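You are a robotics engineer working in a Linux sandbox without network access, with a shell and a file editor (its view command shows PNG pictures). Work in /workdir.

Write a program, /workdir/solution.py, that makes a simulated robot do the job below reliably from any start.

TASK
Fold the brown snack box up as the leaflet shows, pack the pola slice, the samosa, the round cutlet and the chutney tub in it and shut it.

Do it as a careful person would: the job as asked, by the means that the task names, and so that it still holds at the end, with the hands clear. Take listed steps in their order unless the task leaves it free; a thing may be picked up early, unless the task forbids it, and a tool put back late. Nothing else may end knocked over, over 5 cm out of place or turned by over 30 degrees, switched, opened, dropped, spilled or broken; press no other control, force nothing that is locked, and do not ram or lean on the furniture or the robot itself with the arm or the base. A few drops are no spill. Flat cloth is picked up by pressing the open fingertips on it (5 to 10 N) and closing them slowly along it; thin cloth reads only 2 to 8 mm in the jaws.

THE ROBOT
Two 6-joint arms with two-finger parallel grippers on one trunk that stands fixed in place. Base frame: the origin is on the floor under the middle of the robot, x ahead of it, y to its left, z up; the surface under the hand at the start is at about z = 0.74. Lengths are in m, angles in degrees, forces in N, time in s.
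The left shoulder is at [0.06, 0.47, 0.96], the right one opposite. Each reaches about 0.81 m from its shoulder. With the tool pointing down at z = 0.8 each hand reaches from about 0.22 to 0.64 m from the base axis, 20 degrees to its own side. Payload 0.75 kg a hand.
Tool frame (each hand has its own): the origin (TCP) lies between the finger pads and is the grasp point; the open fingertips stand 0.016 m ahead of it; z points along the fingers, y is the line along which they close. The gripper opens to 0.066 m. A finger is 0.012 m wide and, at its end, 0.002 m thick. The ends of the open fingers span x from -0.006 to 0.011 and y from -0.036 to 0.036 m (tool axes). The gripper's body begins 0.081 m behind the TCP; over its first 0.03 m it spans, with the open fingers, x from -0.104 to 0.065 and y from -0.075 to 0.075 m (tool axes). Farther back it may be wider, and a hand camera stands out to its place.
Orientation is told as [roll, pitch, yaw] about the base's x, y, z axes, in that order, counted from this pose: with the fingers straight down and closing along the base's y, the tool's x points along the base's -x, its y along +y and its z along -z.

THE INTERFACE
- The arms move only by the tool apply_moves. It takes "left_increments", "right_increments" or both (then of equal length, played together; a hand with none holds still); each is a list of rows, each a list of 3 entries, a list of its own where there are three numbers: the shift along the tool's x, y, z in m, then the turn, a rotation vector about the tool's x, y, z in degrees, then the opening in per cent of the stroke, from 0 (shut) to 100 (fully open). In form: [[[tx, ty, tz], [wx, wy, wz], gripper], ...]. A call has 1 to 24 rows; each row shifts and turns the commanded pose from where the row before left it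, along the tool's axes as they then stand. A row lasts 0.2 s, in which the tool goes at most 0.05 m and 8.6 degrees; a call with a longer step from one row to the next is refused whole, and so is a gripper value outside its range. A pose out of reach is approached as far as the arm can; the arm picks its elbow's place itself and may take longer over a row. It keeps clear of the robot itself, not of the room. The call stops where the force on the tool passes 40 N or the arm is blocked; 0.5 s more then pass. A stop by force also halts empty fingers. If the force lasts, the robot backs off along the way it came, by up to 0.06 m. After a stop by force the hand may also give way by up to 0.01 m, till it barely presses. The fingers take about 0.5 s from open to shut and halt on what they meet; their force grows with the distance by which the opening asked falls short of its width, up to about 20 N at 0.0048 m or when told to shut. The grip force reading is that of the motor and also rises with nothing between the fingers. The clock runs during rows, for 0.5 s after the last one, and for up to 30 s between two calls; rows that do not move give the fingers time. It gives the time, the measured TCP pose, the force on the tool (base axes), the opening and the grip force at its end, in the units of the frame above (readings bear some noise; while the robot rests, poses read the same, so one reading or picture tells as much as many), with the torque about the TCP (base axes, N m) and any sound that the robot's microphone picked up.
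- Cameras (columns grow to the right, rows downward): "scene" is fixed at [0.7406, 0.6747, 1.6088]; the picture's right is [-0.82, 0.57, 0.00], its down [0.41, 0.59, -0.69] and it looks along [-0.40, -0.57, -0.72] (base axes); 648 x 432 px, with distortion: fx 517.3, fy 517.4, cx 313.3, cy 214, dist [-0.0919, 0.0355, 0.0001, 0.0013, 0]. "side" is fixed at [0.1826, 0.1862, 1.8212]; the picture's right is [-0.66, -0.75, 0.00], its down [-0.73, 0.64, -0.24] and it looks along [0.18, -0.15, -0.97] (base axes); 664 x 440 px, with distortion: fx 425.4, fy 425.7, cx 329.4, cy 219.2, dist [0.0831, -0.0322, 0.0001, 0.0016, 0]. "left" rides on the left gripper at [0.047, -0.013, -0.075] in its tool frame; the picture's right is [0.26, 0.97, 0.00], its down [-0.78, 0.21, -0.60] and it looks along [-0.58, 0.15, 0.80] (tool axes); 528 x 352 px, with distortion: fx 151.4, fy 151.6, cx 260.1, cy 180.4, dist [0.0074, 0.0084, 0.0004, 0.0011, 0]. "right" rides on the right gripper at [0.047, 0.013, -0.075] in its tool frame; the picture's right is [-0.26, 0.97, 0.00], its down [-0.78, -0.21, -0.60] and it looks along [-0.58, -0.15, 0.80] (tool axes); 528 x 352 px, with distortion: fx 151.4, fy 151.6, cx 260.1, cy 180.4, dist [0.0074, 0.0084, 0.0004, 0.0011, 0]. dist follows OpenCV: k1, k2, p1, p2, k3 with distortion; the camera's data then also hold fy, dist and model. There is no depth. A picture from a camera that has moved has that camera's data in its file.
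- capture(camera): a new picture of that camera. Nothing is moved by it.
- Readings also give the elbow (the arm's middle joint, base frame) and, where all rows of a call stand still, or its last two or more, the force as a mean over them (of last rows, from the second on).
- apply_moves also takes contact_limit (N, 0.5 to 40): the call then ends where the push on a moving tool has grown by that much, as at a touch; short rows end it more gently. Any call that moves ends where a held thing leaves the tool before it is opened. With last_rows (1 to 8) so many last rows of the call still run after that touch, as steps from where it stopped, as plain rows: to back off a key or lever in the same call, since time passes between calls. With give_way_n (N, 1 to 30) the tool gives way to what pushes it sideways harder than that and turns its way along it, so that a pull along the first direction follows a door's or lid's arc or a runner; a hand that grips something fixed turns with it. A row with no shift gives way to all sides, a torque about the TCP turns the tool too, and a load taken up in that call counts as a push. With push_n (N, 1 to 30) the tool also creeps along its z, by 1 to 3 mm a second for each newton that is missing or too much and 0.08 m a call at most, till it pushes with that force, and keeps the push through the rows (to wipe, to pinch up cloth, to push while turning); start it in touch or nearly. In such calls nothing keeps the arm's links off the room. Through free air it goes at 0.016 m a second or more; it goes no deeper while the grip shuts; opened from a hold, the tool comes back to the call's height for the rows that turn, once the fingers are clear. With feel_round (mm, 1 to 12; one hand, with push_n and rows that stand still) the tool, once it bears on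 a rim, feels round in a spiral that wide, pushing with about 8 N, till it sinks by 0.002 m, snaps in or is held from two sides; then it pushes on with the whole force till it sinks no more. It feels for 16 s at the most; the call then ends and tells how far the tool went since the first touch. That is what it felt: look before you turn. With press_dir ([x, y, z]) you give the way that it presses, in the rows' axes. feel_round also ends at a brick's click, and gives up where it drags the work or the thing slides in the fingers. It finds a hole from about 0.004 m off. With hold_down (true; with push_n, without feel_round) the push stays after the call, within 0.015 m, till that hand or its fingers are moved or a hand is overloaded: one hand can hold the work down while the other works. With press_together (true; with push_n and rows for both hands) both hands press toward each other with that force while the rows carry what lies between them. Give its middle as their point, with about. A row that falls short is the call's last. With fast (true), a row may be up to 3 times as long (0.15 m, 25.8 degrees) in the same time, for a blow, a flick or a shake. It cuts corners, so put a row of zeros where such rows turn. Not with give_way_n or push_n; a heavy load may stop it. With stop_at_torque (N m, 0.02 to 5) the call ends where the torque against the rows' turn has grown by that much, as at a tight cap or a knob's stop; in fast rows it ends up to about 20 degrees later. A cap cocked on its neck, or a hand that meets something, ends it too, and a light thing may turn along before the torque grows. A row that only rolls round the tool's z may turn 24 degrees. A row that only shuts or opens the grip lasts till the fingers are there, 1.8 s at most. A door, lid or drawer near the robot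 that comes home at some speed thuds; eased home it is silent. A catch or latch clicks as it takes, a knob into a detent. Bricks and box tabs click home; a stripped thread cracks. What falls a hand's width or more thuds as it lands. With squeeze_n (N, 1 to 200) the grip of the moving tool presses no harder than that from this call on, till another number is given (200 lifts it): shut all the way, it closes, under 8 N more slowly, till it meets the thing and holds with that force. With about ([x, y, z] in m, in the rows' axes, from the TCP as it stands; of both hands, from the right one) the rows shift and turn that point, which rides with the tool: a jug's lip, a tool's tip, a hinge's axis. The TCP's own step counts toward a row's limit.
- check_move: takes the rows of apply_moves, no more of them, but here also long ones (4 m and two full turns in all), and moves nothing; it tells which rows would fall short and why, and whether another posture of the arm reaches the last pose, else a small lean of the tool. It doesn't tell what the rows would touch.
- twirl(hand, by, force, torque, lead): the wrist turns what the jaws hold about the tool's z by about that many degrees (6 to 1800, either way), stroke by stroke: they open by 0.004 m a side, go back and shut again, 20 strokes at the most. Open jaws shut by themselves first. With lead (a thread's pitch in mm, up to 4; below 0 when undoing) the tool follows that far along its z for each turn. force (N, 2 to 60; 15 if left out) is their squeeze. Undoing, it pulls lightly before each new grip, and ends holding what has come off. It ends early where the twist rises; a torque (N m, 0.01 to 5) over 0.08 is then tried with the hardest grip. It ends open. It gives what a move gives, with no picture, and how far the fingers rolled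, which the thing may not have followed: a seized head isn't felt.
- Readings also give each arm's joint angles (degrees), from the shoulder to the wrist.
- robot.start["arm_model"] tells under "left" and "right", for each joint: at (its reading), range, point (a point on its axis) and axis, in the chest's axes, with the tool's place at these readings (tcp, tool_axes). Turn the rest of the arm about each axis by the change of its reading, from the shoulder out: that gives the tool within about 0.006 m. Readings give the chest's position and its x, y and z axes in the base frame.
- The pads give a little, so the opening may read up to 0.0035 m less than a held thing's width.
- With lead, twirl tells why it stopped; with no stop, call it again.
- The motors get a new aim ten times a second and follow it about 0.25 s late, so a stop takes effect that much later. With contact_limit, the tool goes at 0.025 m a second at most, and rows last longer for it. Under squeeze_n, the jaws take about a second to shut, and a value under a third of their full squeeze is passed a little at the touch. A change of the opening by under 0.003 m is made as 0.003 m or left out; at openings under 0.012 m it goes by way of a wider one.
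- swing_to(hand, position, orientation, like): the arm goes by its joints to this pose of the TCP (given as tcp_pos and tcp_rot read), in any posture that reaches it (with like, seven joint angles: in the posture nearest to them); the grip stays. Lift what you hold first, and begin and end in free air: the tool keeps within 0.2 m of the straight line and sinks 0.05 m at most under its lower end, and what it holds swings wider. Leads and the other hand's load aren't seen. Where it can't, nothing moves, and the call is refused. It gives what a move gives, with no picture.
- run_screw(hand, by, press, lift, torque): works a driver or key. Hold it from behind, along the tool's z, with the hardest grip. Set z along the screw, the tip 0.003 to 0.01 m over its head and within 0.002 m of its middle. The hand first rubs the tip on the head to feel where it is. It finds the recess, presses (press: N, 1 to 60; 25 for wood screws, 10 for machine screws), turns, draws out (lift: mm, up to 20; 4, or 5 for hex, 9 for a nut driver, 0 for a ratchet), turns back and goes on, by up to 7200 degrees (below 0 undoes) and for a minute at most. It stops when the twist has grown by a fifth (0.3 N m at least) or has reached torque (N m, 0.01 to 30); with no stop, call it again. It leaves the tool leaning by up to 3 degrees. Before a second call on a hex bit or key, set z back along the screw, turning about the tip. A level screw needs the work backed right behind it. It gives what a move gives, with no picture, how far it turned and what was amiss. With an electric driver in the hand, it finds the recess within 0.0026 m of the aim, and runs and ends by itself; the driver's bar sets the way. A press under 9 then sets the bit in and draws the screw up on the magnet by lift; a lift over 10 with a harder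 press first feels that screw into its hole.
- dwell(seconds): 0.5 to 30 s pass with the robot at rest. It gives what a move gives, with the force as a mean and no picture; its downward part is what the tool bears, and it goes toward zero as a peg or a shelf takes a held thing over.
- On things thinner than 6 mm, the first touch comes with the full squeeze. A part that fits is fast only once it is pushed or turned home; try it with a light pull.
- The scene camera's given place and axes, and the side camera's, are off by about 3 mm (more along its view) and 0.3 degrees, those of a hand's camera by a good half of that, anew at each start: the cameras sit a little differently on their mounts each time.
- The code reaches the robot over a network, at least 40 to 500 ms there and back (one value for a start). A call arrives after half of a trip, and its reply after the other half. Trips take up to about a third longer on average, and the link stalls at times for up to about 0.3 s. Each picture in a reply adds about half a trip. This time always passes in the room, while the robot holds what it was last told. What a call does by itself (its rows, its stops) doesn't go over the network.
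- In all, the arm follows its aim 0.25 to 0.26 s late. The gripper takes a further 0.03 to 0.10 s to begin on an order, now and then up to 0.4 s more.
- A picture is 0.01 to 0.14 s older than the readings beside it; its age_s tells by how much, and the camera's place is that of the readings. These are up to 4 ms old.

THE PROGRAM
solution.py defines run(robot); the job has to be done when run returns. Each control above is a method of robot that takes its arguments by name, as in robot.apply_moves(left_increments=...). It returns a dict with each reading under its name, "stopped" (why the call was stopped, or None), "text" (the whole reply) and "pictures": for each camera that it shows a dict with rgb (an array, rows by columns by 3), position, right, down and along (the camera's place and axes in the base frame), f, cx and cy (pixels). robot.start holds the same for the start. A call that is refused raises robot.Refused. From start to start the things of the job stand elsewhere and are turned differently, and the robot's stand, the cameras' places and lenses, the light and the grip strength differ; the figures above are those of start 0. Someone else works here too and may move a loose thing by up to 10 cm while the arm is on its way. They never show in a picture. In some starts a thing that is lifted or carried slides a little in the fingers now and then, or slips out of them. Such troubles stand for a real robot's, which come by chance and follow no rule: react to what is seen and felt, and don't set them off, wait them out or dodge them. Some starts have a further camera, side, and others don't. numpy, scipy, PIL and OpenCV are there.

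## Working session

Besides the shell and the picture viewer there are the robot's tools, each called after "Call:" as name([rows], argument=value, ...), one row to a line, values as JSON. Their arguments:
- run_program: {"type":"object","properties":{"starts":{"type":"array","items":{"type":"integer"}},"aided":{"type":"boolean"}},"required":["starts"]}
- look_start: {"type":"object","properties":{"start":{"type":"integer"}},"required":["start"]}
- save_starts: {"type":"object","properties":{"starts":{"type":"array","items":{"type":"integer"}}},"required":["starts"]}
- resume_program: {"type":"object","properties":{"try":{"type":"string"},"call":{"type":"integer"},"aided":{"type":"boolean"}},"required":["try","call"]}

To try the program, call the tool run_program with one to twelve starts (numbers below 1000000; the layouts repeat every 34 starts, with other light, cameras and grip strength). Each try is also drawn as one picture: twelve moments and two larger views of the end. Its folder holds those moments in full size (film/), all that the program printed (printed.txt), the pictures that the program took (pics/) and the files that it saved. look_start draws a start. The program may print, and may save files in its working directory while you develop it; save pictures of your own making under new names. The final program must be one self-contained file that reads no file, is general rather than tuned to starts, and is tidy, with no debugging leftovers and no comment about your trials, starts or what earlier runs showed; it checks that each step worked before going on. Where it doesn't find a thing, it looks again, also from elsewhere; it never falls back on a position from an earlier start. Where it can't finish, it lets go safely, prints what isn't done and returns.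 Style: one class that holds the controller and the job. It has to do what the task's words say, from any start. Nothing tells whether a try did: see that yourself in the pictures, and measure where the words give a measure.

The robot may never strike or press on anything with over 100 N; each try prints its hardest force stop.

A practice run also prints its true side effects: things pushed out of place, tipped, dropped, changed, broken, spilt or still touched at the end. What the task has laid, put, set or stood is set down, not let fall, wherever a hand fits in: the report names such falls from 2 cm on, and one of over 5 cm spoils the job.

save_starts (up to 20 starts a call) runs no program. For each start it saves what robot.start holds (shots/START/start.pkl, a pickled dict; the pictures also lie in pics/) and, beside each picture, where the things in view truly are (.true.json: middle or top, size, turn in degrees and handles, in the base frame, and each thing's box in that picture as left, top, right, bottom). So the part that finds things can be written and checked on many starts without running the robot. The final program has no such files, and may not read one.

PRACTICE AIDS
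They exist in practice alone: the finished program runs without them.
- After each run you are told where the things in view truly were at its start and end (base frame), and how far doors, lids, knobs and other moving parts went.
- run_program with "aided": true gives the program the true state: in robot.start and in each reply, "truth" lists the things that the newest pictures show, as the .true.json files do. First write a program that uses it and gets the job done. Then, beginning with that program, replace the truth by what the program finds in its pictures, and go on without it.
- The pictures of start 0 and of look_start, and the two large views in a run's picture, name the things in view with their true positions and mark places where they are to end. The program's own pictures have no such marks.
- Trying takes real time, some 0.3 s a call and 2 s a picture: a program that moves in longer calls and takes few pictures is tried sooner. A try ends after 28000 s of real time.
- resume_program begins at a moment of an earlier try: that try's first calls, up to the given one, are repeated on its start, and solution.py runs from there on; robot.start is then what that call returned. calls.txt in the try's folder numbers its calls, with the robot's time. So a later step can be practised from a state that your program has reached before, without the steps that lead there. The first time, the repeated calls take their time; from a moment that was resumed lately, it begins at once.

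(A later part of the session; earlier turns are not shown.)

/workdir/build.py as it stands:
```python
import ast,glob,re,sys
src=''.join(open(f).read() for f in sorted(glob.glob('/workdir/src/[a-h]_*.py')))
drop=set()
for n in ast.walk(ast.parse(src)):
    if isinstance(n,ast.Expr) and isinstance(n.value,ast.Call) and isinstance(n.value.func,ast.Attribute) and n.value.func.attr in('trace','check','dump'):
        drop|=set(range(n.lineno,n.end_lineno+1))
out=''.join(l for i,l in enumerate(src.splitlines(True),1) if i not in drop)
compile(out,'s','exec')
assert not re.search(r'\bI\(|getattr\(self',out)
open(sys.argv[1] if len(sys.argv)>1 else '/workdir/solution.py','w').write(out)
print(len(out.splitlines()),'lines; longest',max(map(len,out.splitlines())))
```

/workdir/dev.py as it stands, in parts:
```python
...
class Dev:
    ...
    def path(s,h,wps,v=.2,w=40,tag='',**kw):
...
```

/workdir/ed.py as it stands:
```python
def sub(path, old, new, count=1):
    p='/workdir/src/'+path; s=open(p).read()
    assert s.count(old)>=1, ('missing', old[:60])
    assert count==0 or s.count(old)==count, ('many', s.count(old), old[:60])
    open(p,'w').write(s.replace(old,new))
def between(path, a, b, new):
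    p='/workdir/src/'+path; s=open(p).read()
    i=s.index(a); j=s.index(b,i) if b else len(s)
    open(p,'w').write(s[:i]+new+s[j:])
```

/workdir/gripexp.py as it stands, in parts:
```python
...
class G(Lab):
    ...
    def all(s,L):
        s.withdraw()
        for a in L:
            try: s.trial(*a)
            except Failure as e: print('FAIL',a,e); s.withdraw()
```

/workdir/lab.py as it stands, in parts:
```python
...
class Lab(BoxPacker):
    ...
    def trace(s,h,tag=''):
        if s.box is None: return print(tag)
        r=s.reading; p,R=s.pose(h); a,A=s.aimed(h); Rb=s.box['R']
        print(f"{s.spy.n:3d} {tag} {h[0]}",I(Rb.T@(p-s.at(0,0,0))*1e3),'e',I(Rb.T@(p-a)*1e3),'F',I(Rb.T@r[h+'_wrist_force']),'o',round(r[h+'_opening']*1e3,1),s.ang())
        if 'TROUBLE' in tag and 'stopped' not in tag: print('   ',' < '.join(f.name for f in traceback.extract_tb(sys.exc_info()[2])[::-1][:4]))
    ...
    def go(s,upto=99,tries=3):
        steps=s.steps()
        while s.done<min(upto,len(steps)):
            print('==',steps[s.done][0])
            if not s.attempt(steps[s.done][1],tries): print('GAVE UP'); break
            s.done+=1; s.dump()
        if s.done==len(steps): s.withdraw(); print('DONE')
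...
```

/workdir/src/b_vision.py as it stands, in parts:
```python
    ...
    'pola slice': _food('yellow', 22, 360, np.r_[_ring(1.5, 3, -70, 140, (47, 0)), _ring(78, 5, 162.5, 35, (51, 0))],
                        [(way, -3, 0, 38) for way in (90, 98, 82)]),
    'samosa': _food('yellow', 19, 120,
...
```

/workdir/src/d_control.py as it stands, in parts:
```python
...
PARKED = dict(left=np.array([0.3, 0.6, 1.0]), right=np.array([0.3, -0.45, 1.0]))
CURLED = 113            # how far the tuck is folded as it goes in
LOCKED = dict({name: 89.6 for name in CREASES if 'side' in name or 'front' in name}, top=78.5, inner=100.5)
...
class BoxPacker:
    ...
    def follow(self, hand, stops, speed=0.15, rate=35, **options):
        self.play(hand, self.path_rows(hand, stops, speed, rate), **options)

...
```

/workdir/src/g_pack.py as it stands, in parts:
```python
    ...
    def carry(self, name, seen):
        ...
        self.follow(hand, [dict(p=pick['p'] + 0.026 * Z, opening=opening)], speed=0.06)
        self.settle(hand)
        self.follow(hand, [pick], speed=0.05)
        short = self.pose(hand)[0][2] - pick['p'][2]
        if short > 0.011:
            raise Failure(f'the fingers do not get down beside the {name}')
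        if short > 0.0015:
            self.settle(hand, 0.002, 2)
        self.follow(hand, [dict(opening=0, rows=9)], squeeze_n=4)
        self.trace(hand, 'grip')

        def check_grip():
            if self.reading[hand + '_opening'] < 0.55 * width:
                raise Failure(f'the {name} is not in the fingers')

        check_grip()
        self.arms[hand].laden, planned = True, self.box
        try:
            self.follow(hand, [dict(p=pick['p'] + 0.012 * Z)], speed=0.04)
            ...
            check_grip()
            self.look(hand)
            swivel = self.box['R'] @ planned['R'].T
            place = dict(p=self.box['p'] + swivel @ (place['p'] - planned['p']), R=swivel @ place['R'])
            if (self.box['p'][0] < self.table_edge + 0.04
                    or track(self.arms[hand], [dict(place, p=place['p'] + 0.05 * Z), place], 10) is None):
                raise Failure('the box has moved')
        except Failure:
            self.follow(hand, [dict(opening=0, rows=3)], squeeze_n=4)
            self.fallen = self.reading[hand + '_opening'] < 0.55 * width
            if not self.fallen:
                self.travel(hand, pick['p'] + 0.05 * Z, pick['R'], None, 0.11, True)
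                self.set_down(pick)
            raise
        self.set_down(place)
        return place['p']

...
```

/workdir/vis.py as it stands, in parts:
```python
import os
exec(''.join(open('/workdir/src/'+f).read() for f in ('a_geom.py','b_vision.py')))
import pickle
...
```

```bash
cd /workdir; grep -v '!!' runs/156_start2047/out.txt | cut -c1-170 | awk 'NR>1{print (NR-2)%3, $0}' | sort -s -k1,1
```

```text
0 way 90 x 8 lean -22 tilt -2 sq 6 dz 3 (-3) flip 180 | o 31.2 29.8 29.8 g 4.3 | TILT 0 low -2 
0 way 88 x 5 lean -22 tilt 2 sq 6 dz -1 (-1) flip 180 | o 32.4 31.2 30.0 g 4.2 | TILT 1 low -2 
0 way 91 x 2 lean -22 tilt 2 sq 6 dz 0 (3) flip 180 | o 32.4 31.2 22.4 g 4.4 | TILT 0 low -40 LEFT
0 way 88 x 7 lean -22 tilt -1 sq 6 dz -0 (-3) flip 180 | o 31.2 29.2 29.2 g 4.7 | TILT 1 low -3 
0 way 86 x 4 lean -22 tilt -2 sq 6 dz -1 (-1) flip 180 | o 33.6 31.4 31.4 g 4.8 | TILT 1 low -1 
0 way 93 x 4 lean -22 tilt -0 sq 6 dz 3 (-4) flip 180 | o 34.0 31.2 31.2 g 5.3 | TILT 1 low 2 
0 way 96 x 6 lean -22 tilt 0 sq 6 dz -1 (1) flip 180 | o 31.6 29.4 29.2 g 5.5 | TILT 2 low -4 
0 way 86 x 8 lean -22 tilt 0 sq 6 dz -2 (-2) flip 180 | o 31.2 29.8 29.8 g 4.1 | TILT 1 low 0 
0 way 91 x 7 lean -22 tilt 1 sq 6 dz 3 (-2) flip 180 | o 31.2 28.8 28.8 g 5.1 | TILT 1 low 0 
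0 way 84 x 5 lean -30 tilt -0 sq 6 dz -3 (-1) flip 180 | o 34.2 32.8 0.0 g 4.3 | TILT 0 low -40 LEFT
0 way 92 x 7 lean -30 tilt 1 sq 6 dz -1 (-0) flip 180 | o 33.0 30.8 30.8 g 4.8 | TILT 1 low -3 
0 way 94 x 5 lean -30 tilt 0 sq 6 dz 2 (-1) flip 180 | o 32.8 31.6 30.8 g 4.0 | TILT 2 low -5 
0 way 86 x 7 lean -30 tilt 1 sq 6 dz 2 (-1) flip 180 | o 33.4 32.0 32.0 g 4.4 | TILT 1 low -2 
0 way 86 x 7 lean -30 tilt -2 sq 6 dz -3 (-1) flip 180 | o 35.6 33.2 32.0 g 4.1 | TILT 5 low -6 
1 way 90 x 12 lean -22 tilt -2 sq 6 dz 3 (-4) flip 180 | o 27.8 25.6 25.6 g 5.3 | TILT 1 low -1 
1 way 88 x 9 lean -22 tilt 2 sq 6 dz -1 (-1) flip 180 | o 29.2 28.0 28.0 g 4.9 | TILT 1 low -3 
1 way 91 x 6 lean -22 tilt 2 sq 6 dz 0 (1) flip 180 | o 30.6 29.2 28.4 g 4.2 | TILT 1 low -5 
1 way 88 x 11 lean -22 tilt -1 sq 6 dz -0 (-3) flip 180 | o 29.0 27.8 27.8 g 5.2 | TILT 1 low -4 
1 way 86 x 8 lean -22 tilt -2 sq 6 dz -1 (-3) flip 180 | o 31.2 29.2 29.2 g 4.9 | TILT 1 low -2 
1 way 93 x 8 lean -22 tilt -0 sq 6 dz 3 (-5) flip 180 | o 31.2 29.6 29.2 g 6.4 | TILT 1 low 1 
1 way 96 x 10 lean -22 tilt 0 sq 6 dz -1 (-3) flip 180 | o 30.4 28.4 28.0 g 5.8 | TILT 1 low -1 
1 way 86 x 12 lean -22 tilt 0 sq 6 dz -2 (-0) flip 180 | o 28.4 26.2 26.2 g 5.3 | TILT 1 low -4 
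1 way 91 x 11 lean -22 tilt 1 sq 6 dz 3 (-4) flip 180 | o 28.8 27.6 27.6 g 4.5 | TILT 2 low 0 
1 way 84 x 9 lean -30 tilt -0 sq 6 dz -3 (-0) flip 180 | o 32.6 31.2 30.4 g 3.3 | TILT 1 low -6 
1 way 92 x 11 lean -30 tilt 1 sq 6 dz -1 (-1) flip 180 | o 31.0 28.8 28.8 g 5.5 | TILT 1 low 1 
1 way 94 x 9 lean -30 tilt 0 sq 6 dz 2 (-1) flip 180 | o 32.4 30.4 30.4 g 4.9 | TILT 3 low -5 
1 way 86 x 11 lean -30 tilt 1 sq 6 dz 2 (-3) flip 180 | o 30.8 29.6 28.8 g 4.0 | TILT 1 low -1 
1 way 86 x 11 lean -30 tilt -2 sq 6 dz -3 (-1) flip 180 | o 30.8 29.6 28.8 g 3.9 | TILT 1 low -6 
2 way 108 x -12 lean -22 tilt -2 sq 6 dz 3 (-3) flip 180 | o 41.2 38.8 38.8 g 4.5 | TILT 1 low -2 
2 way 70 x -15 lean -22 tilt 2 sq 6 dz -1 (-1) flip 180 | o 41.8 39.2 39.2 g 4.5 | TILT 1 low 0 
2 unreachable 108.09512425207672 -17.83464532054159 -22 1.5210786520488395
2 way 70 x -13 lean -22 tilt -1 sq 6 dz -0 (-2) flip 180 | o 41.6 39.2 39.2 g 4.4 | TILT 0 low 0 
2 way 103 x -16 lean -22 tilt -2 sq 6 dz -1 (-2) flip 180 | o 41.8 39.2 38.2 g 3.9 | TILT 1 low -1 
2 way 76 x -16 lean -22 tilt -0 sq 6 dz 3 (-3) flip 180 | o 41.6 39.2 39.0 g 4.5 | TILT 0 low 2 
2 way 113 x -14 lean -22 tilt 0 sq 6 dz -1 (-2) flip 180 | o 41.8 39.6 39.4 g 4.4 | TILT 1 low -3 
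2 way 68 x -12 lean -22 tilt 0 sq 6 dz -2 (1) flip 180 | o 41.8 39.2 39.2 g 4.2 | TILT 0 low 1 
2 way 109 x -13 lean -22 tilt 1 sq 6 dz 3 (1) flip 180 | o 41.2 38.8 38.8 g 4.8 | TILT 0 low -2 
2 way 67 x -15 lean -30 tilt -0 sq 6 dz -3 (-1) flip 180 | o 42.8 40.0 39.8 g 4.9 | TILT 0 low -2 
2 way 109 x -13 lean -30 tilt 1 sq 6 dz -1 (-3) flip 180 | o 41.6 39.4 38.0 g 4.8 | TILT 1 low -3 
2 way 77 x -15 lean -30 tilt 0 sq 6 dz 2 (-1) flip 180 | o 41.2 38.6 38.6 g 4.1 | TILT 0 low 2 
2 way 103 x -13 lean -30 tilt 1 sq 6 dz 2 (-1) flip 180 | o 40.8 38.4 38.4 g 4.2 | TILT 1 low -4 
2 way 69 x -13 lean -30 tilt -2 sq 6 dz -3 (-1) flip 180 | o 42.0 39.6 39.4 g 4.7 | TILT 0 low 3 
```

```bash
cd /workdir; cat > solution.py <<'EOT'
import sys; sys.path.insert(0,'/workdir')
from gripexp import *
def run(robot):
    s=G(robot,'141_start1033',705); r=np.random.default_rng(2); L=[]
    for rep in range(2):
      for lean,tilt,flip in ((-22,-15,180),(-22,-8,180),(-30,-8,0),(-37,-8,0),(-37,-15,180),(-30,-22,180),(-43,-15,0)):
        dw,dx,dz=r.uniform(-1,1,3)*[6,3,2]; i=rep
        L+=[(90+dw,9+dx,0,lean,tilt,6,dz,(flip,)),((107.5,72.5)[i%2]+dw,-15+dx,(2.7,-2.7)[i%2],lean,tilt,6,dz,(flip,))]
    s.all(L)
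EOT
```

```text
(no output)
```

Call:
resume_program(try="runs/141_start1033", call=705, aided=true)

```text
start 1033: the program ran to its end; ended at 1600 s after 233 calls; force stops 0; side effects: pola slice broken; snack board was pushed out of place; picture: runs/157_start1033/film.png
truly, at the start (base frame, m): brown snack box middle [0.472, 0.078, 0.741], turned -19.0 degrees; pola slice middle [0.658, -0.2, 0.761], turned -87.0 degrees; brown snack box inside top [0.472, 0.08, 0.743], turned -19.0 degrees; samosa middle [0.575, -0.205, 0.759], turned -87.0 degrees; round cutlet middle [0.491, -0.21, 0.759], turned 93.0 degrees; chutney tub middle [0.408, -0.214, 0.761], turned -87.0 degrees; brown snack box left side middle [0.357, 0.117, 0.741], turned to 0.0 degrees (shut 90.0, open 0.0); brown snack box left front ear middle [0.316, -0.003, 0.741], turned to -0.0 degrees (shut 90.0, open 0.0); brown snack box front wall middle [0.431, -0.041, 0.741], turned to -0.0 degrees (shut 90.0, open 0.0); brown snack box left back ear middle [0.398, 0.236, 0.741], turned to 0.0 degrees (shut 90.0, open 0.0); brown snack box wall top middle [0.422, -0.067, 0.741], turned to -0.0 degrees (shut 90.0, open 0.0); small white board middle [0.533, -0.207, 0.745], turned -87.0 degrees; brown snack box inner wall middle [0.413, -0.092, 0.741], turned to 0.0 degrees (shut 90.0, open 0.0); brown snack box back wall middle [0.512, 0.197, 0.741], turned to -0.0 degrees (shut 90.0, open 0.0); brown snack box right side middle [0.586, 0.039, 0.741], turned to 0.0 degrees (shut 90.0, open 0.0); brown snack box right front ear middle [0.544, -0.081, 0.741], turned to -0.0 degrees (shut 90.0, open 0.0)
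truly, at the end (base frame, m): brown snack box middle [0.42, 0.059, 0.741], turned 1.0 degrees; pola slice middle [0.743, -0.254, 0.747], turned -88.0 degrees; brown snack box inside top [0.42, 0.06, 0.743], turned 1.0 degrees; samosa middle [0.517, -0.176, 0.759], turned -81.0 degrees; round cutlet middle [0.432, -0.188, 0.759], turned 98.0 degrees; chutney tub middle [0.352, -0.2, 0.761], turned -82.0 degrees; green napkin middle [0.688, -0.464, 0.763], its own corners [[0.703, -0.467, 0.741], [0.721, -0.36, 0.741], [0.656, -0.395, 0.754], [0.671, -0.583, 0.741]], 23% lying open; small white board middle [0.47, -0.181, 0.745], turned -81.0 degrees; snack box leaflet middle [0.852, -0.026, 0.873], turned -92.0 degrees; brown snack box lid flap middle [0.412, 0.367, 0.887], turned to 54.4 degrees (shut 90.0, open 0.0); brown snack box front wall middle [0.423, -0.043, 0.766], turned to 89.5 degrees (shut 90.0, open 0.0); brown snack box wall top middle [0.423, -0.04, 0.79], turned to 79.9 degrees (shut 90.0, open 0.0); brown snack box inner wall middle [0.423, -0.036, 0.767], turned to 99.1 degrees (shut 90.0, open 0.0); brown snack box right side middle [0.517, 0.061, 0.766], turned to 88.7 degrees (shut 90.0, open 0.0); brown snack box left lid wing middle [0.322, 0.274, 0.835], turned to 88.9 degrees (shut 90.0, open 0.0); brown snack box lid middle [0.415, 0.283, 0.817], turned to -1.1 degrees (shut 90.0, open 0.0)
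truly, parts that move: brown snack box left side turns from 90 (shut) to 0 (open) degrees: 0 at the start, 0 to 88.7 on the way, 88.7 at the end; brown snack box left front ear turns from 90 (shut) to 0 (open) degrees: -0 at the start, -0 to 89.6 on the way, 89.6 at the end; brown snack box front wall turns from 90 (shut) to 0 (open) degrees: -0 at the start, -0 to 89.5 on the way, 89.5 at the end; brown snack box left back ear turns from 90 (shut) to 0 (open) degrees: 0 at the start, 0 to 89.5 on the way, 89.5 at the end; brown snack box wall top turns from 90 (shut) to 0 (open) degrees: -0 at the start, -0 to 79.9 on the way, 79.9 at the end; brown snack box inner wall turns from 90 (shut) to 0 (open) degrees: 0 at the start, 0 to 99.1 on the way, 99.1 at the end; brown snack box back wall turns from 90 (shut) to 0 (open) degrees: -0 at the start, -0 to 32.3 on the way, 32.3 at the end; brown snack box right side turns from 90 (shut) to 0 (open) degrees: 0 at the start, 0 to 88.7 on the way, 88.7 at the end
```

```bash
cd /workdir; grep -v '!!' runs/157_start1033/out.txt | cut -c1-170 | awk 'NR>1{print (NR-2)%2, $0}' | sort -s -k1,1
```

```text
0 way 87 x 8 lean -22 tilt -15 sq 6 dz 1 (-1) flip 180 | o 30.2 30.2 28.4 g 4.1 | TILT 4 low -9 
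0 unreachable 85.10299130562116 9.600603155793923 -22 -8
0 unreachable 86.25481288039924 6.330879763998409 -30 -8
0 unreachable 91.8891961785071 9.373593976682567 -37 -8
0 way 89 x 10 lean -37 tilt -15 sq 6 dz -0 (1) flip 180 | o 29.9 28.4 28.1 g 4.6 | TILT 2 low -9 
0 way 92 x 12 lean -30 tilt -22 sq 6 dz 1 (1) flip 180 | o 30.7 28.7 27.3 g 5.1 | TILT 4 low -13 
0 way 89 x 7 lean -43 tilt -15 sq 6 dz -1 (2) flip 0 | o 33.6 32.2 31.6 g 3.4 | TILT 2 low -10 
0 way 90 x 11 lean -22 tilt -15 sq 6 dz 1 (5) flip 180 | o 0.0 0.0 0.0 g 23.5 | TILT 0 low -44 
0 way 88 x 12 lean -22 tilt -8 sq 6 dz -0 (2) flip 180 | o 24.4 23.8 23.2 g 3.1 | TILT 1 low -8 
0 way 92 x 7 lean -30 tilt -8 sq 6 dz -2 (2) flip 0 | o 29.0 28.4 27.3 g 4.8 | TILT 1 low -12 
0 way 86 x 11 lean -37 tilt -8 sq 6 dz 1 (0) flip 0 | o 24.9 24.9 24.9 g 4.8 | TILT 1 low -12 
0 way 94 x 10 lean -37 tilt -15 sq 6 dz -0 (-1) flip 180 | o 18.3 18.0 0.0 g 5.2 | TILT 29 low -64 LEFT
0 way 90 x 10 lean -30 tilt -22 sq 6 dz 1 (-2) flip 180 | o 0.0 0.0 0.0 g 9.6 | TILT 0 low -54 
0 unreachable 89.2582339939095 11.353440659799858 -43 -15
1 way 105 x -16 lean -22 tilt -15 sq 6 dz 1 (1) flip 180 | o 44.1 41.8 38.9 g 4.2 | TILT 15 low -15 
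1 unreachable 102.60299130562116 -14.399396844206077 -22 -8
1 unreachable 103.75481288039924 -17.66912023600159 -30 -8
1 unreachable 109.3891961785071 -14.626406023317433 -37 -8
1 unreachable 106.69156948965744 -13.984216208552878 -37 -15
1 way 109 x -12 lean -30 tilt -22 sq 6 dz 1 (2) flip 180 | o 40.3 40.0 40.0 g 4.4 | TILT 3 low -14 
1 unreachable 106.19949799696032 -16.87648458167941 -43 -15
1 unreachable 72.63279168283492 -12.652743542996525 -22 -15
1 way 70 x -12 lean -22 tilt -8 sq 6 dz -0 (1) flip 180 | o 39.4 39.7 39.7 g 4.4 | TILT 1 low -7 
1 way 75 x -17 lean -30 tilt -8 sq 6 dz -2 (4) flip 0 | o 39.4 39.4 39.4 g 3.3 | TILT 1 low -10 
1 way 69 x -13 lean -37 tilt -8 sq 6 dz 1 (3) flip 0 | o 37.1 36.2 35.7 g 3.4 | TILT 1 low -12 
1 way 77 x -14 lean -37 tilt -15 sq 6 dz -0 (-1) flip 180 | o 0.0 0.0 0.0 g 20.1 | TILT 0 low -54 
1 way 73 x -14 lean -30 tilt -22 sq 6 dz 1 (-5) flip 180 | o 0.0 0.0 0.0 g 0.1 | TILT 0 low -54 
1 way 72 x -13 lean -43 tilt -15 sq 6 dz 0 (1) flip 0 | o 0.0 0.0 0.0 g 22.2 | TILT 0 low -54 
```

```bash
cd /workdir; python3 - <<'E'
import sys; sys.path.insert(0,'/workdir')
from ed import *
sub('b_vision.py','[(way, -3, 0, 38) for way in (90, 98, 82)]','[(way, 9, 0, 34) for way in (90, 98, 82)]')
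sub('g_pack.py',"""        self.follow(hand, [dict(opening=0, rows=9)], squeeze_n=4)
        self.trace(hand, 'grip')
""","""        self.follow(hand, [dict(opening=0, rows=9)], squeeze_n=TOUCH)
        self.follow(hand, [dict(opening=0, rows=3)], squeeze_n=SQUEEZE)
        self.trace(hand, f'grip {self.reading["right_grasp_force"]}')
""")
sub('g_pack.py',"self.follow(hand, [dict(opening=0, rows=3)], squeeze_n=4)\n            self.fallen","self.follow(hand, [dict(opening=0, rows=3)], squeeze_n=TOUCH)\n            self.fallen")
sub('d_control.py',"CURLED = 113 ","TOUCH, SQUEEZE = 4, 6    # newtons with which the fingers meet a food and then hold it\nCURLED = 113 ")
E
cat > solution.py <<'EOT'
import sys; sys.path.insert(0,'/workdir')
from lab import *
import lab
lab.SQUEEZE=8
def run(robot):
    s=Lab(robot,'141_start1033',705); s.misses=0; s.go(12,3)
EOT
grep -n "TOUCH" src/*.py | head
```

```text
src/d_control.py:5:TOUCH, SQUEEZE = 4, 6    # newtons with which the fingers meet a food and then hold it
src/g_pack.py:132:        self.follow(hand, [dict(opening=0, rows=9)], squeeze_n=TOUCH)
src/g_pack.py:154:            self.follow(hand, [dict(opening=0, rows=3)], squeeze_n=TOUCH)
```

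Call:
resume_program(try="runs/141_start1033", call=705, aided=true)

```text
start 1033: the program ran to its end; ended at 1392 s after 140 calls; force stops 0; side effects: none; picture: runs/158_start1033/film.png
truly, at the start (base frame, m): brown snack box middle [0.472, 0.078, 0.741], turned -19.0 degrees; pola slice middle [0.658, -0.2, 0.761], turned -87.0 degrees; brown snack box inside top [0.472, 0.08, 0.743], turned -19.0 degrees; samosa middle [0.575, -0.205, 0.759], turned -87.0 degrees; round cutlet middle [0.491, -0.21, 0.759], turned 93.0 degrees; chutney tub middle [0.408, -0.214, 0.761], turned -87.0 degrees; brown snack box left side middle [0.357, 0.117, 0.741], turned to 0.0 degrees (shut 90.0, open 0.0); brown snack box left front ear middle [0.316, -0.003, 0.741], turned to -0.0 degrees (shut 90.0, open 0.0); brown snack box front wall middle [0.431, -0.041, 0.741], turned to -0.0 degrees (shut 90.0, open 0.0); brown snack box left back ear middle [0.398, 0.236, 0.741], turned to 0.0 degrees (shut 90.0, open 0.0); brown snack box wall top middle [0.422, -0.067, 0.741], turned to -0.0 degrees (shut 90.0, open 0.0); small white board middle [0.533, -0.207, 0.745], turned -87.0 degrees; brown snack box inner wall middle [0.413, -0.092, 0.741], turned to 0.0 degrees (shut 90.0, open 0.0); brown snack box back wall middle [0.512, 0.197, 0.741], turned to -0.0 degrees (shut 90.0, open 0.0); brown snack box right side middle [0.586, 0.039, 0.741], turned to 0.0 degrees (shut 90.0, open 0.0); brown snack box right front ear middle [0.544, -0.081, 0.741], turned to -0.0 degrees (shut 90.0, open 0.0)
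truly, at the end (base frame, m): brown snack box middle [0.393, 0.04, 0.741], turned 1.0 degrees; pola slice middle [0.435, 0.084, 0.754], turned -99.0 degrees; brown snack box inside top [0.393, 0.042, 0.743], turned 1.0 degrees; samosa middle [0.354, 0.081, 0.752], turned -12.0 degrees; round cutlet middle [0.438, -0.003, 0.752], turned 3.0 degrees; chutney tub middle [0.355, -0.001, 0.754], turned -57.0 degrees; brown snack box wall top middle [0.394, -0.058, 0.79], turned to 79.9 degrees (shut 90.0, open 0.0); brown snack box inner wall middle [0.394, -0.054, 0.767], turned to 99.1 degrees (shut 90.0, open 0.0); brown snack box left front ear middle [0.326, -0.059, 0.766], turned to 89.6 degrees (shut 90.0, open 0.0); brown snack box left side middle [0.296, 0.039, 0.766], turned to 88.8 degrees (shut 90.0, open 0.0); brown snack box front wall middle [0.394, -0.062, 0.766], turned to 89.5 degrees (shut 90.0, open 0.0); brown snack box right side middle [0.49, 0.041, 0.766], turned to 88.7 degrees (shut 90.0, open 0.0); brown snack box left back ear middle [0.322, 0.138, 0.766], turned to 89.5 degrees (shut 90.0, open 0.0); brown snack box back wall middle [0.392, 0.162, 0.754], turned to 31.4 degrees (shut 90.0, open 0.0); brown snack box right back ear middle [0.462, 0.139, 0.766], turned to 89.9 degrees (shut 90.0, open 0.0); brown snack box left lid wing middle [0.298, 0.259, 0.833], turned to 88.9 degrees (shut 90.0, open 0.0)
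truly, parts that move: brown snack box left side turns from 90 (shut) to 0 (open) degrees: 0 at the start, 0 to 88.8 on the way, 88.8 at the end; brown snack box left front ear turns from 90 (shut) to 0 (open) degrees: -0 at the start, -0 to 89.6 on the way, 89.6 at the end; brown snack box front wall turns from 90 (shut) to 0 (open) degrees: -0 at the start, -0 to 89.5 on the way, 89.5 at the end; brown snack box left back ear turns from 90 (shut) to 0 (open) degrees: 0 at the start, 0 to 89.5 on the way, 89.5 at the end; brown snack box wall top turns from 90 (shut) to 0 (open) degrees: -0 at the start, -0 to 79.9 on the way, 79.9 at the end; brown snack box inner wall turns from 90 (shut) to 0 (open) degrees: 0 at the start, 0 to 99.1 on the way, 99.1 at the end; brown snack box back wall turns from 90 (shut) to 0 (open) degrees: -0 at the start, -0 to 32.3 on the way, 31.4 at the end; brown snack box right side turns from 90 (shut) to 0 (open) degrees: 0 at the start, 0 to 88.7 on the way, 88.7 at the end
```

```bash
cd /workdir; grep -v 'FIT' runs/158_start1033/out.txt | cut -c1-140
```

```text
== packing the pola slice
705 place packing 385,35 0.000 now 0.029 l -92,174,181 e 3,0,3 F 0,0,-3 o 49.6 T=420,59,1
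709 grip near side 0 (-1, 0) l -96,-3,38 e 1,0,-1 F 0,-1,2 o 2.3 T=422,59,2
717 seen pola slice 0.87 [ 0.656 -0.21   0.75 ] 96 r 230,-261,102 e 0,1,-2 F -5,-3,1 o 65.5 back=32 T=393,41,1
725 again (array([-0.001, -0.001,  0.   ]), -3, 0.9600822329521179) True r 261,-247,71 e -1,1,0 F 5,2,-1 o 65.5 
735 grip 5.6 r 261,-249,31 e 0,-1,0 F 2,0,5 o 29.9 
744 set r 39,36,27 e 2,3,6 F 1,0,0 o 28.1 
748 seen pola slice 0.79 [0.4303 0.0742 0.743 ] 80 r 18,4,112 e 0,-2,-4 F 5,7,0 o 66.1 T=393,40,1
dump 748 step 9 real 41s
== packing the samosa
752 seen samosa 0.86 [ 0.566 -0.206  0.75 ] 0 r 172,-249,109 e 4,-4,-1 F -8,-4,1 o 66.1 
755 again (array([ 0.002, -0.001,  0.   ]), 0, 0.8362633585929871) True r 164,-251,69 e 1,-1,0 F 1,0,2 o 66.1 
763 grip 5.7 r 166,-252,30 e 1,0,0 F -1,0,4 o 44.1 
774 set r -39,32,24 e -2,1,3 F -4,-8,3 o 44.1 
778 seen samosa 0.90 [0.3482 0.0718 0.743 ] 80 r -49,14,114 e -2,-2,-7 F 1,1,-2 o 66.1 
dump 778 step 10 real 69s
== packing the round cutlet
782 seen round cutlet 0.85 [ 0.486 -0.21   0.75 ] 0 r 92,-248,105 e 1,-2,-5 F 5,2,-1 o 66.1 
787 again (array([0.001, 0.   , 0.   ]), 0, 0.8964245319366455) True r 94,-251,72 e 1,0,1 F 6,2,-1 o 66.1 
792 grip 7.2 r 95,-252,32 e 1,-1,0 F 1,-1,6 o 48.1 
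805 set r 44,-43,26 e 2,0,4 F 0,1,2 o 48.1 
809 seen round cutlet 0.91 [ 0.4324 -0.0061  0.743 ] 0 r 30,-55,118 e -1,1,-4 F 5,7,-1 o 66.1 
dump 809 step 11 real 95s
== packing the chutney tub
817 seen chutney tub 0.87 [ 0.406 -0.214  0.75 ] 0 r 14,-251,106 e 1,0,-4 F -4,-2,0 o 66.1 
823 again (array([0.001, 0.   , 0.   ]), 0, 0.9089470505714417) True r 17,-250,71 e 0,0,1 F 4,3,-1 o 66.1 
830 grip 7.8 r 15,-250,28 e -2,0,-2 F -1,-1,2 o 42.3 
841 set r -38,-37,25 e 0,0,3 F -1,-1,0 o 42.3 
845 seen chutney tub 0.79 [ 0.35   -0.0009  0.743 ] 0 r -39,-39,119 e 0,-1,-4 F 1,1,-2 o 66.1 
dump 845 step 12 real 122s
```

```bash
cd /workdir; cat > solution.py <<'EOT'
import sys; sys.path.insert(0,'/workdir')
from lab import *
import lab
lab.SQUEEZE=11
def run(robot):
    s=Lab(robot,'141_start1033',705); s.misses=0; s.go(11,3)
EOT
```

```text
(no output)
```

Call:
resume_program(try="runs/141_start1033", call=705, aided=true)

```text
start 1033: the program ran to its end; ended at 1352 s after 105 calls; force stops 0; side effects: none; picture: runs/159_start1033/film.png
truly, at the start (base frame, m): brown snack box middle [0.472, 0.078, 0.741], turned -19.0 degrees; pola slice middle [0.658, -0.2, 0.761], turned -87.0 degrees; brown snack box inside top [0.472, 0.08, 0.743], turned -19.0 degrees; samosa middle [0.575, -0.205, 0.759], turned -87.0 degrees; round cutlet middle [0.491, -0.21, 0.759], turned 93.0 degrees; chutney tub middle [0.408, -0.214, 0.761], turned -87.0 degrees; brown snack box left side middle [0.357, 0.117, 0.741], turned to 0.0 degrees (shut 90.0, open 0.0); brown snack box left front ear middle [0.316, -0.003, 0.741], turned to -0.0 degrees (shut 90.0, open 0.0); brown snack box front wall middle [0.431, -0.041, 0.741], turned to -0.0 degrees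 (shut 90.0, open 0.0); brown snack box left back ear middle [0.398, 0.236, 0.741], turned to 0.0 degrees (shut 90.0, open 0.0); brown snack box wall top middle [0.422, -0.067, 0.741], turned to -0.0 degrees (shut 90.0, open 0.0); small white board middle [0.533, -0.207, 0.745], turned -87.0 degrees; brown snack box inner wall middle [0.413, -0.092, 0.741], turned to 0.0 degrees (shut 90.0, open 0.0); brown snack box back wall middle [0.512, 0.197, 0.741], turned to -0.0 degrees (shut 90.0, open 0.0); brown snack box right side middle [0.586, 0.039, 0.741], turned to 0.0 degrees (shut 90.0, open 0.0); brown snack box right front ear middle [0.544, -0.081, 0.741], turned to -0.0 degrees (shut 90.0, open 0.0)
truly, at the end (base frame, m): brown snack box middle [0.392, 0.04, 0.741], turned 1.0 degrees; pola slice middle [0.434, 0.083, 0.754], turned -99.0 degrees; brown snack box inside top [0.392, 0.042, 0.743], turned 1.0 degrees; samosa middle [0.355, 0.082, 0.752], turned -13.0 degrees; round cutlet middle [0.435, -0.002, 0.752], turned 3.0 degrees; chutney tub middle [0.409, -0.213, 0.761], turned -87.0 degrees; brown snack box wall top middle [0.393, -0.058, 0.79], turned to 79.9 degrees (shut 90.0, open 0.0); brown snack box inner wall middle [0.393, -0.054, 0.767], turned to 99.1 degrees (shut 90.0, open 0.0); brown snack box front wall middle [0.393, -0.061, 0.766], turned to 89.5 degrees (shut 90.0, open 0.0); brown snack box right side middle [0.489, 0.041, 0.766], turned to 88.7 degrees (shut 90.0, open 0.0); brown snack box left front ear middle [0.325, -0.059, 0.766], turned to 89.6 degrees (shut 90.0, open 0.0); brown snack box left side middle [0.295, 0.039, 0.766], turned to 88.8 degrees (shut 90.0, open 0.0); brown snack box right back ear middle [0.461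, 0.139, 0.766], turned to 89.9 degrees (shut 90.0, open 0.0); brown snack box left back ear middle [0.321, 0.138, 0.766], turned to 89.5 degrees (shut 90.0, open 0.0); brown snack box back wall middle [0.391, 0.163, 0.754], turned to 31.4 degrees (shut 90.0, open 0.0); small white board middle [0.534, -0.207, 0.745], turned -87.0 degrees
truly, parts that move: brown snack box left side turns from 90 (shut) to 0 (open) degrees: 0 at the start, 0 to 88.8 on the way, 88.8 at the end; brown snack box left front ear turns from 90 (shut) to 0 (open) degrees: -0 at the start, -0 to 89.6 on the way, 89.6 at the end; brown snack box front wall turns from 90 (shut) to 0 (open) degrees: -0 at the start, -0 to 89.5 on the way, 89.5 at the end; brown snack box left back ear turns from 90 (shut) to 0 (open) degrees: 0 at the start, 0 to 89.5 on the way, 89.5 at the end; brown snack box wall top turns from 90 (shut) to 0 (open) degrees: -0 at the start, -0 to 79.9 on the way, 79.9 at the end; brown snack box inner wall turns from 90 (shut) to 0 (open) degrees: 0 at the start, 0 to 99.1 on the way, 99.1 at the end; brown snack box back wall turns from 90 (shut) to 0 (open) degrees: -0 at the start, -0 to 32.3 on the way, 31.4 at the end; brown snack box right side turns from 90 (shut) to 0 (open) degrees: 0 at the start, 0 to 88.7 on the way, 88.7 at the end
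```

```bash
cd /workdir; grep 'grip [0-9]\|TROUB\| set ' runs/159_start1033/out.txt | cut -c1-140
```

```text
735 grip 8.5 r 261,-249,31 e -1,0,0 F -1,0,3 o 27.3 
743 set r 38,36,26 e 1,2,5 F -6,-7,4 o 24.9 
764 grip 8.7 r 164,-253,28 e -2,0,-1 F 0,0,2 o 43.5 
775 set r -39,30,22 e -1,-1,2 F -2,-4,3 o 43.5 
797 grip 9.3 r 92,-250,32 e -1,1,0 F -1,-1,4 o 47.6 
806 set r 41,-43,23 e -1,0,1 F -7,-7,7 o 47.8 
```

```bash
cd /workdir; cat > solution.py <<'EOT'
import sys; sys.path.insert(0,'/workdir')
from lab import *
def run(robot):
    s=Lab(robot,'148_start2047',651); s.go(13,7)
EOT
```

```text
(no output)
```

Call:
resume_program(try="runs/148_start2047", call=651, aided=true)

```text
start 2047: the program ran to its end; ended at 1587 s after 208 calls; force stops 0; side effects: none; picture: runs/160_start2047/film.png
truly, at the start (base frame, m): brown snack box middle [0.364, 0.141, 0.741], turned -1.0 degrees; pola slice middle [0.557, -0.161, 0.761], turned -72.0 degrees; brown snack box inside top [0.364, 0.143, 0.743], turned -1.0 degrees; samosa middle [0.478, -0.187, 0.759], turned -72.0 degrees; round cutlet middle [0.398, -0.212, 0.759], turned 108.0 degrees; chutney tub middle [0.319, -0.237, 0.761], turned -72.0 degrees; brown snack box front wall middle [0.361, 0.016, 0.741], turned to -0.0 degrees (shut 90.0, open 0.0); brown snack box wall top middle [0.36, -0.012, 0.741], turned to -0.0 degrees (shut 90.0, open 0.0); brown snack box inner wall middle [0.36, -0.039, 0.741], turned to 0.0 degrees (shut 90.0, open 0.0); brown snack box left front ear middle [0.24, 0.017, 0.741], turned to -0.0 degrees (shut 90.0, open 0.0); brown snack box left side middle [0.243, 0.144, 0.741], turned to 0.0 degrees (shut 90.0, open 0.0); brown snack box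 right front ear middle [0.481, 0.011, 0.741], turned to -0.0 degrees (shut 90.0, open 0.0); brown snack box right side middle [0.484, 0.139, 0.741], turned to 0.0 degrees (shut 90.0, open 0.0); brown snack box back wall middle [0.366, 0.267, 0.741], turned to -0.0 degrees (shut 90.0, open 0.0); small white board middle [0.438, -0.2, 0.745], turned -72.0 degrees; brown snack box left back ear middle [0.246, 0.269, 0.741], turned to 0.0 degrees (shut 90.0, open 0.0)
truly, at the end (base frame, m): brown snack box middle [0.386, 0.024, 0.741], turned 0.0 degrees; pola slice middle [0.425, 0.064, 0.754], turned -98.0 degrees; brown snack box inside top [0.386, 0.026, 0.743], turned 0.0 degrees; round cutlet middle [0.43, -0.019, 0.752], turned 17.0 degrees; chutney tub middle [0.347, -0.015, 0.754], turned -58.0 degrees; green napkin middle [0.588, -0.414, 0.763], its own corners [[0.603, -0.417, 0.741], [0.621, -0.31, 0.741], [0.556, -0.345, 0.754], [0.571, -0.533, 0.741]], 23% lying open; small white board middle [0.438, -0.2, 0.745], turned -72.0 degrees; brown snack box wall top middle [0.385, -0.075, 0.79], turned to 79.7 degrees (shut 90.0, open 0.0); brown snack box left front ear middle [0.318, -0.074, 0.766], turned to 89.6 degrees (shut 90.0, open 0.0)
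truly, parts that move: brown snack box front wall turns from 90 (shut) to 0 (open) degrees: -0 at the start, -0 to 89.5 on the way, 89.5 at the end; brown snack box wall top turns from 90 (shut) to 0 (open) degrees: -0 at the start, -0 to 79.7 on the way, 79.7 at the end; brown snack box inner wall turns from 90 (shut) to 0 (open) degrees: 0 at the start, 0 to 99.4 on the way, 99.4 at the end; brown snack box left front ear turns from 90 (shut) to 0 (open) degrees: -0 at the start, -0 to 89.6 on the way, 89.6 at the end; brown snack box left side turns from 90 (shut) to 0 (open) degrees: 0 at the start, 0 to 89.5 on the way, 89.5 at the end; brown snack box right front ear turns from 90 (shut) to 0 (open) degrees: -0 at the start, -0 to 89.6 on the way, 89.6 at the end; brown snack box right side turns from 90 (shut) to 0 (open) degrees: 0 at the start, 0 to 89.5 on the way, 89.5 at the end; brown snack box back wall turns from 90 (shut) to 0 (open) degrees: -0 at the start, -0 to 90.5 on the way, 87.9 at the end
```

```bash
cd /workdir; grep 'grip [0-9]\|TROUB\| set \|DONE\|GAVE' runs/160_start2047/out.txt | cut -c1-140; python3 build.py; python3 unused.py
```

```text
678 grip 5.5 r 173,-201,24 e 0,1,-5 F 5,1,3 o 29.6 
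689 set r 38,34,24 e 0,1,4 F -4,-6,1 o 29.2 
716 grip 4.7 r 85,-216,29 e 0,-1,-1 F -3,-1,1 o 43.8 
725 set r -39,32,21 e -1,1,0 F 2,0,4 o 44.0 
750 grip 3.9 r 12,-246,30 e 0,2,-1 F 0,0,4 o 48.8 
757 set r 43,-43,23 e 1,0,1 F -1,-1,3 o 48.8 
768 TROUBLE Failure('the chutney tub has moved') l -87,567,262 e -5,1,2 F -1,1,0 o 66.0 
785 grip 6.8 r -17,-241,27 e -1,-1,-3 F 0,0,3 o 42.6 
796 set r -39,-36,25 e 0,2,3 F 1,1,2 o 42.6 
DONE
2115 lines; longest 120
unused def run
unused def __init__
['unit', 'turn', 'rotvec', 'yaw_of', '__init__', 'follow', 'picture', 'raise_sides', 'turn_ears', 'crease_flange', 'raise_front', 'lock_front', 'fold_lid_flaps', 'raise_back', 'shut_lid', 'run']
[]
```

```bash
cd /workdir; python3 - <<'E'
import glob,re,collections
d=collections.defaultdict(list)
for f in sorted(glob.glob('runs/*/out.txt')):
    run=int(f.split('/')[1].split('_')[0])
    if run<128: continue
    for l in open(f):
        m=re.search(r'seen (\w+ ?\w*) (0\.\d\d) \[(.*?)\]',l)
        if m and abs(float(m[3].split()[2])-.743)<.001: d[m[1]].append((float(m[2]),f.split('/')[1]))
for k,v in d.items(): print(k,len(v),sorted(v)[:8])
E
cp -r src keep/src_161; cp solution.py keep/solution_161.py; grep -n "SQUEEZE\|TOUCH" solution.py
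```

```text
pola slice 53 [(0.63, '148_start2047'), (0.64, '148_start2047'), (0.66, '153_start2047'), (0.71, '137_start1045'), (0.72, '128_start32'), (0.74, '128_start28'), (0.75, '141_start1050'), (0.76, '141_start1048')]
samosa 47 [(0.84, '141_start1042'), (0.84, '141_start1049'), (0.84, '145_start2019'), (0.85, '128_start31'), (0.85, '137_start1041'), (0.85, '141_start1051'), (0.86, '128_start32'), (0.86, '137_start1039')]
round cutlet 47 [(0.82, '128_start24'), (0.83, '141_start1042'), (0.84, '137_start1038'), (0.84, '141_start1050'), (0.85, '148_start2045'), (0.85, '148_start2050'), (0.86, '128_start23'), (0.86, '137_start1040')]
chutney tub 46 [(0.58, '141_start1042'), (0.59, '128_start31'), (0.6, '128_start24'), (0.67, '137_start1038'), (0.67, '141_start1049'), (0.67, '148_start2050'), (0.68, '141_start1037'), (0.69, '141_start1046')]
772:TOUCH, SQUEEZE = 4, 6    # newtons with which the fingers meet a food and then hold it
1947:        self.follow(hand, [dict(opening=0, rows=9)], squeeze_n=TOUCH)
1948:        self.follow(hand, [dict(opening=0, rows=3)], squeeze_n=SQUEEZE)
1968:            self.follow(hand, [dict(opening=0, rows=3)], squeeze_n=TOUCH)
```

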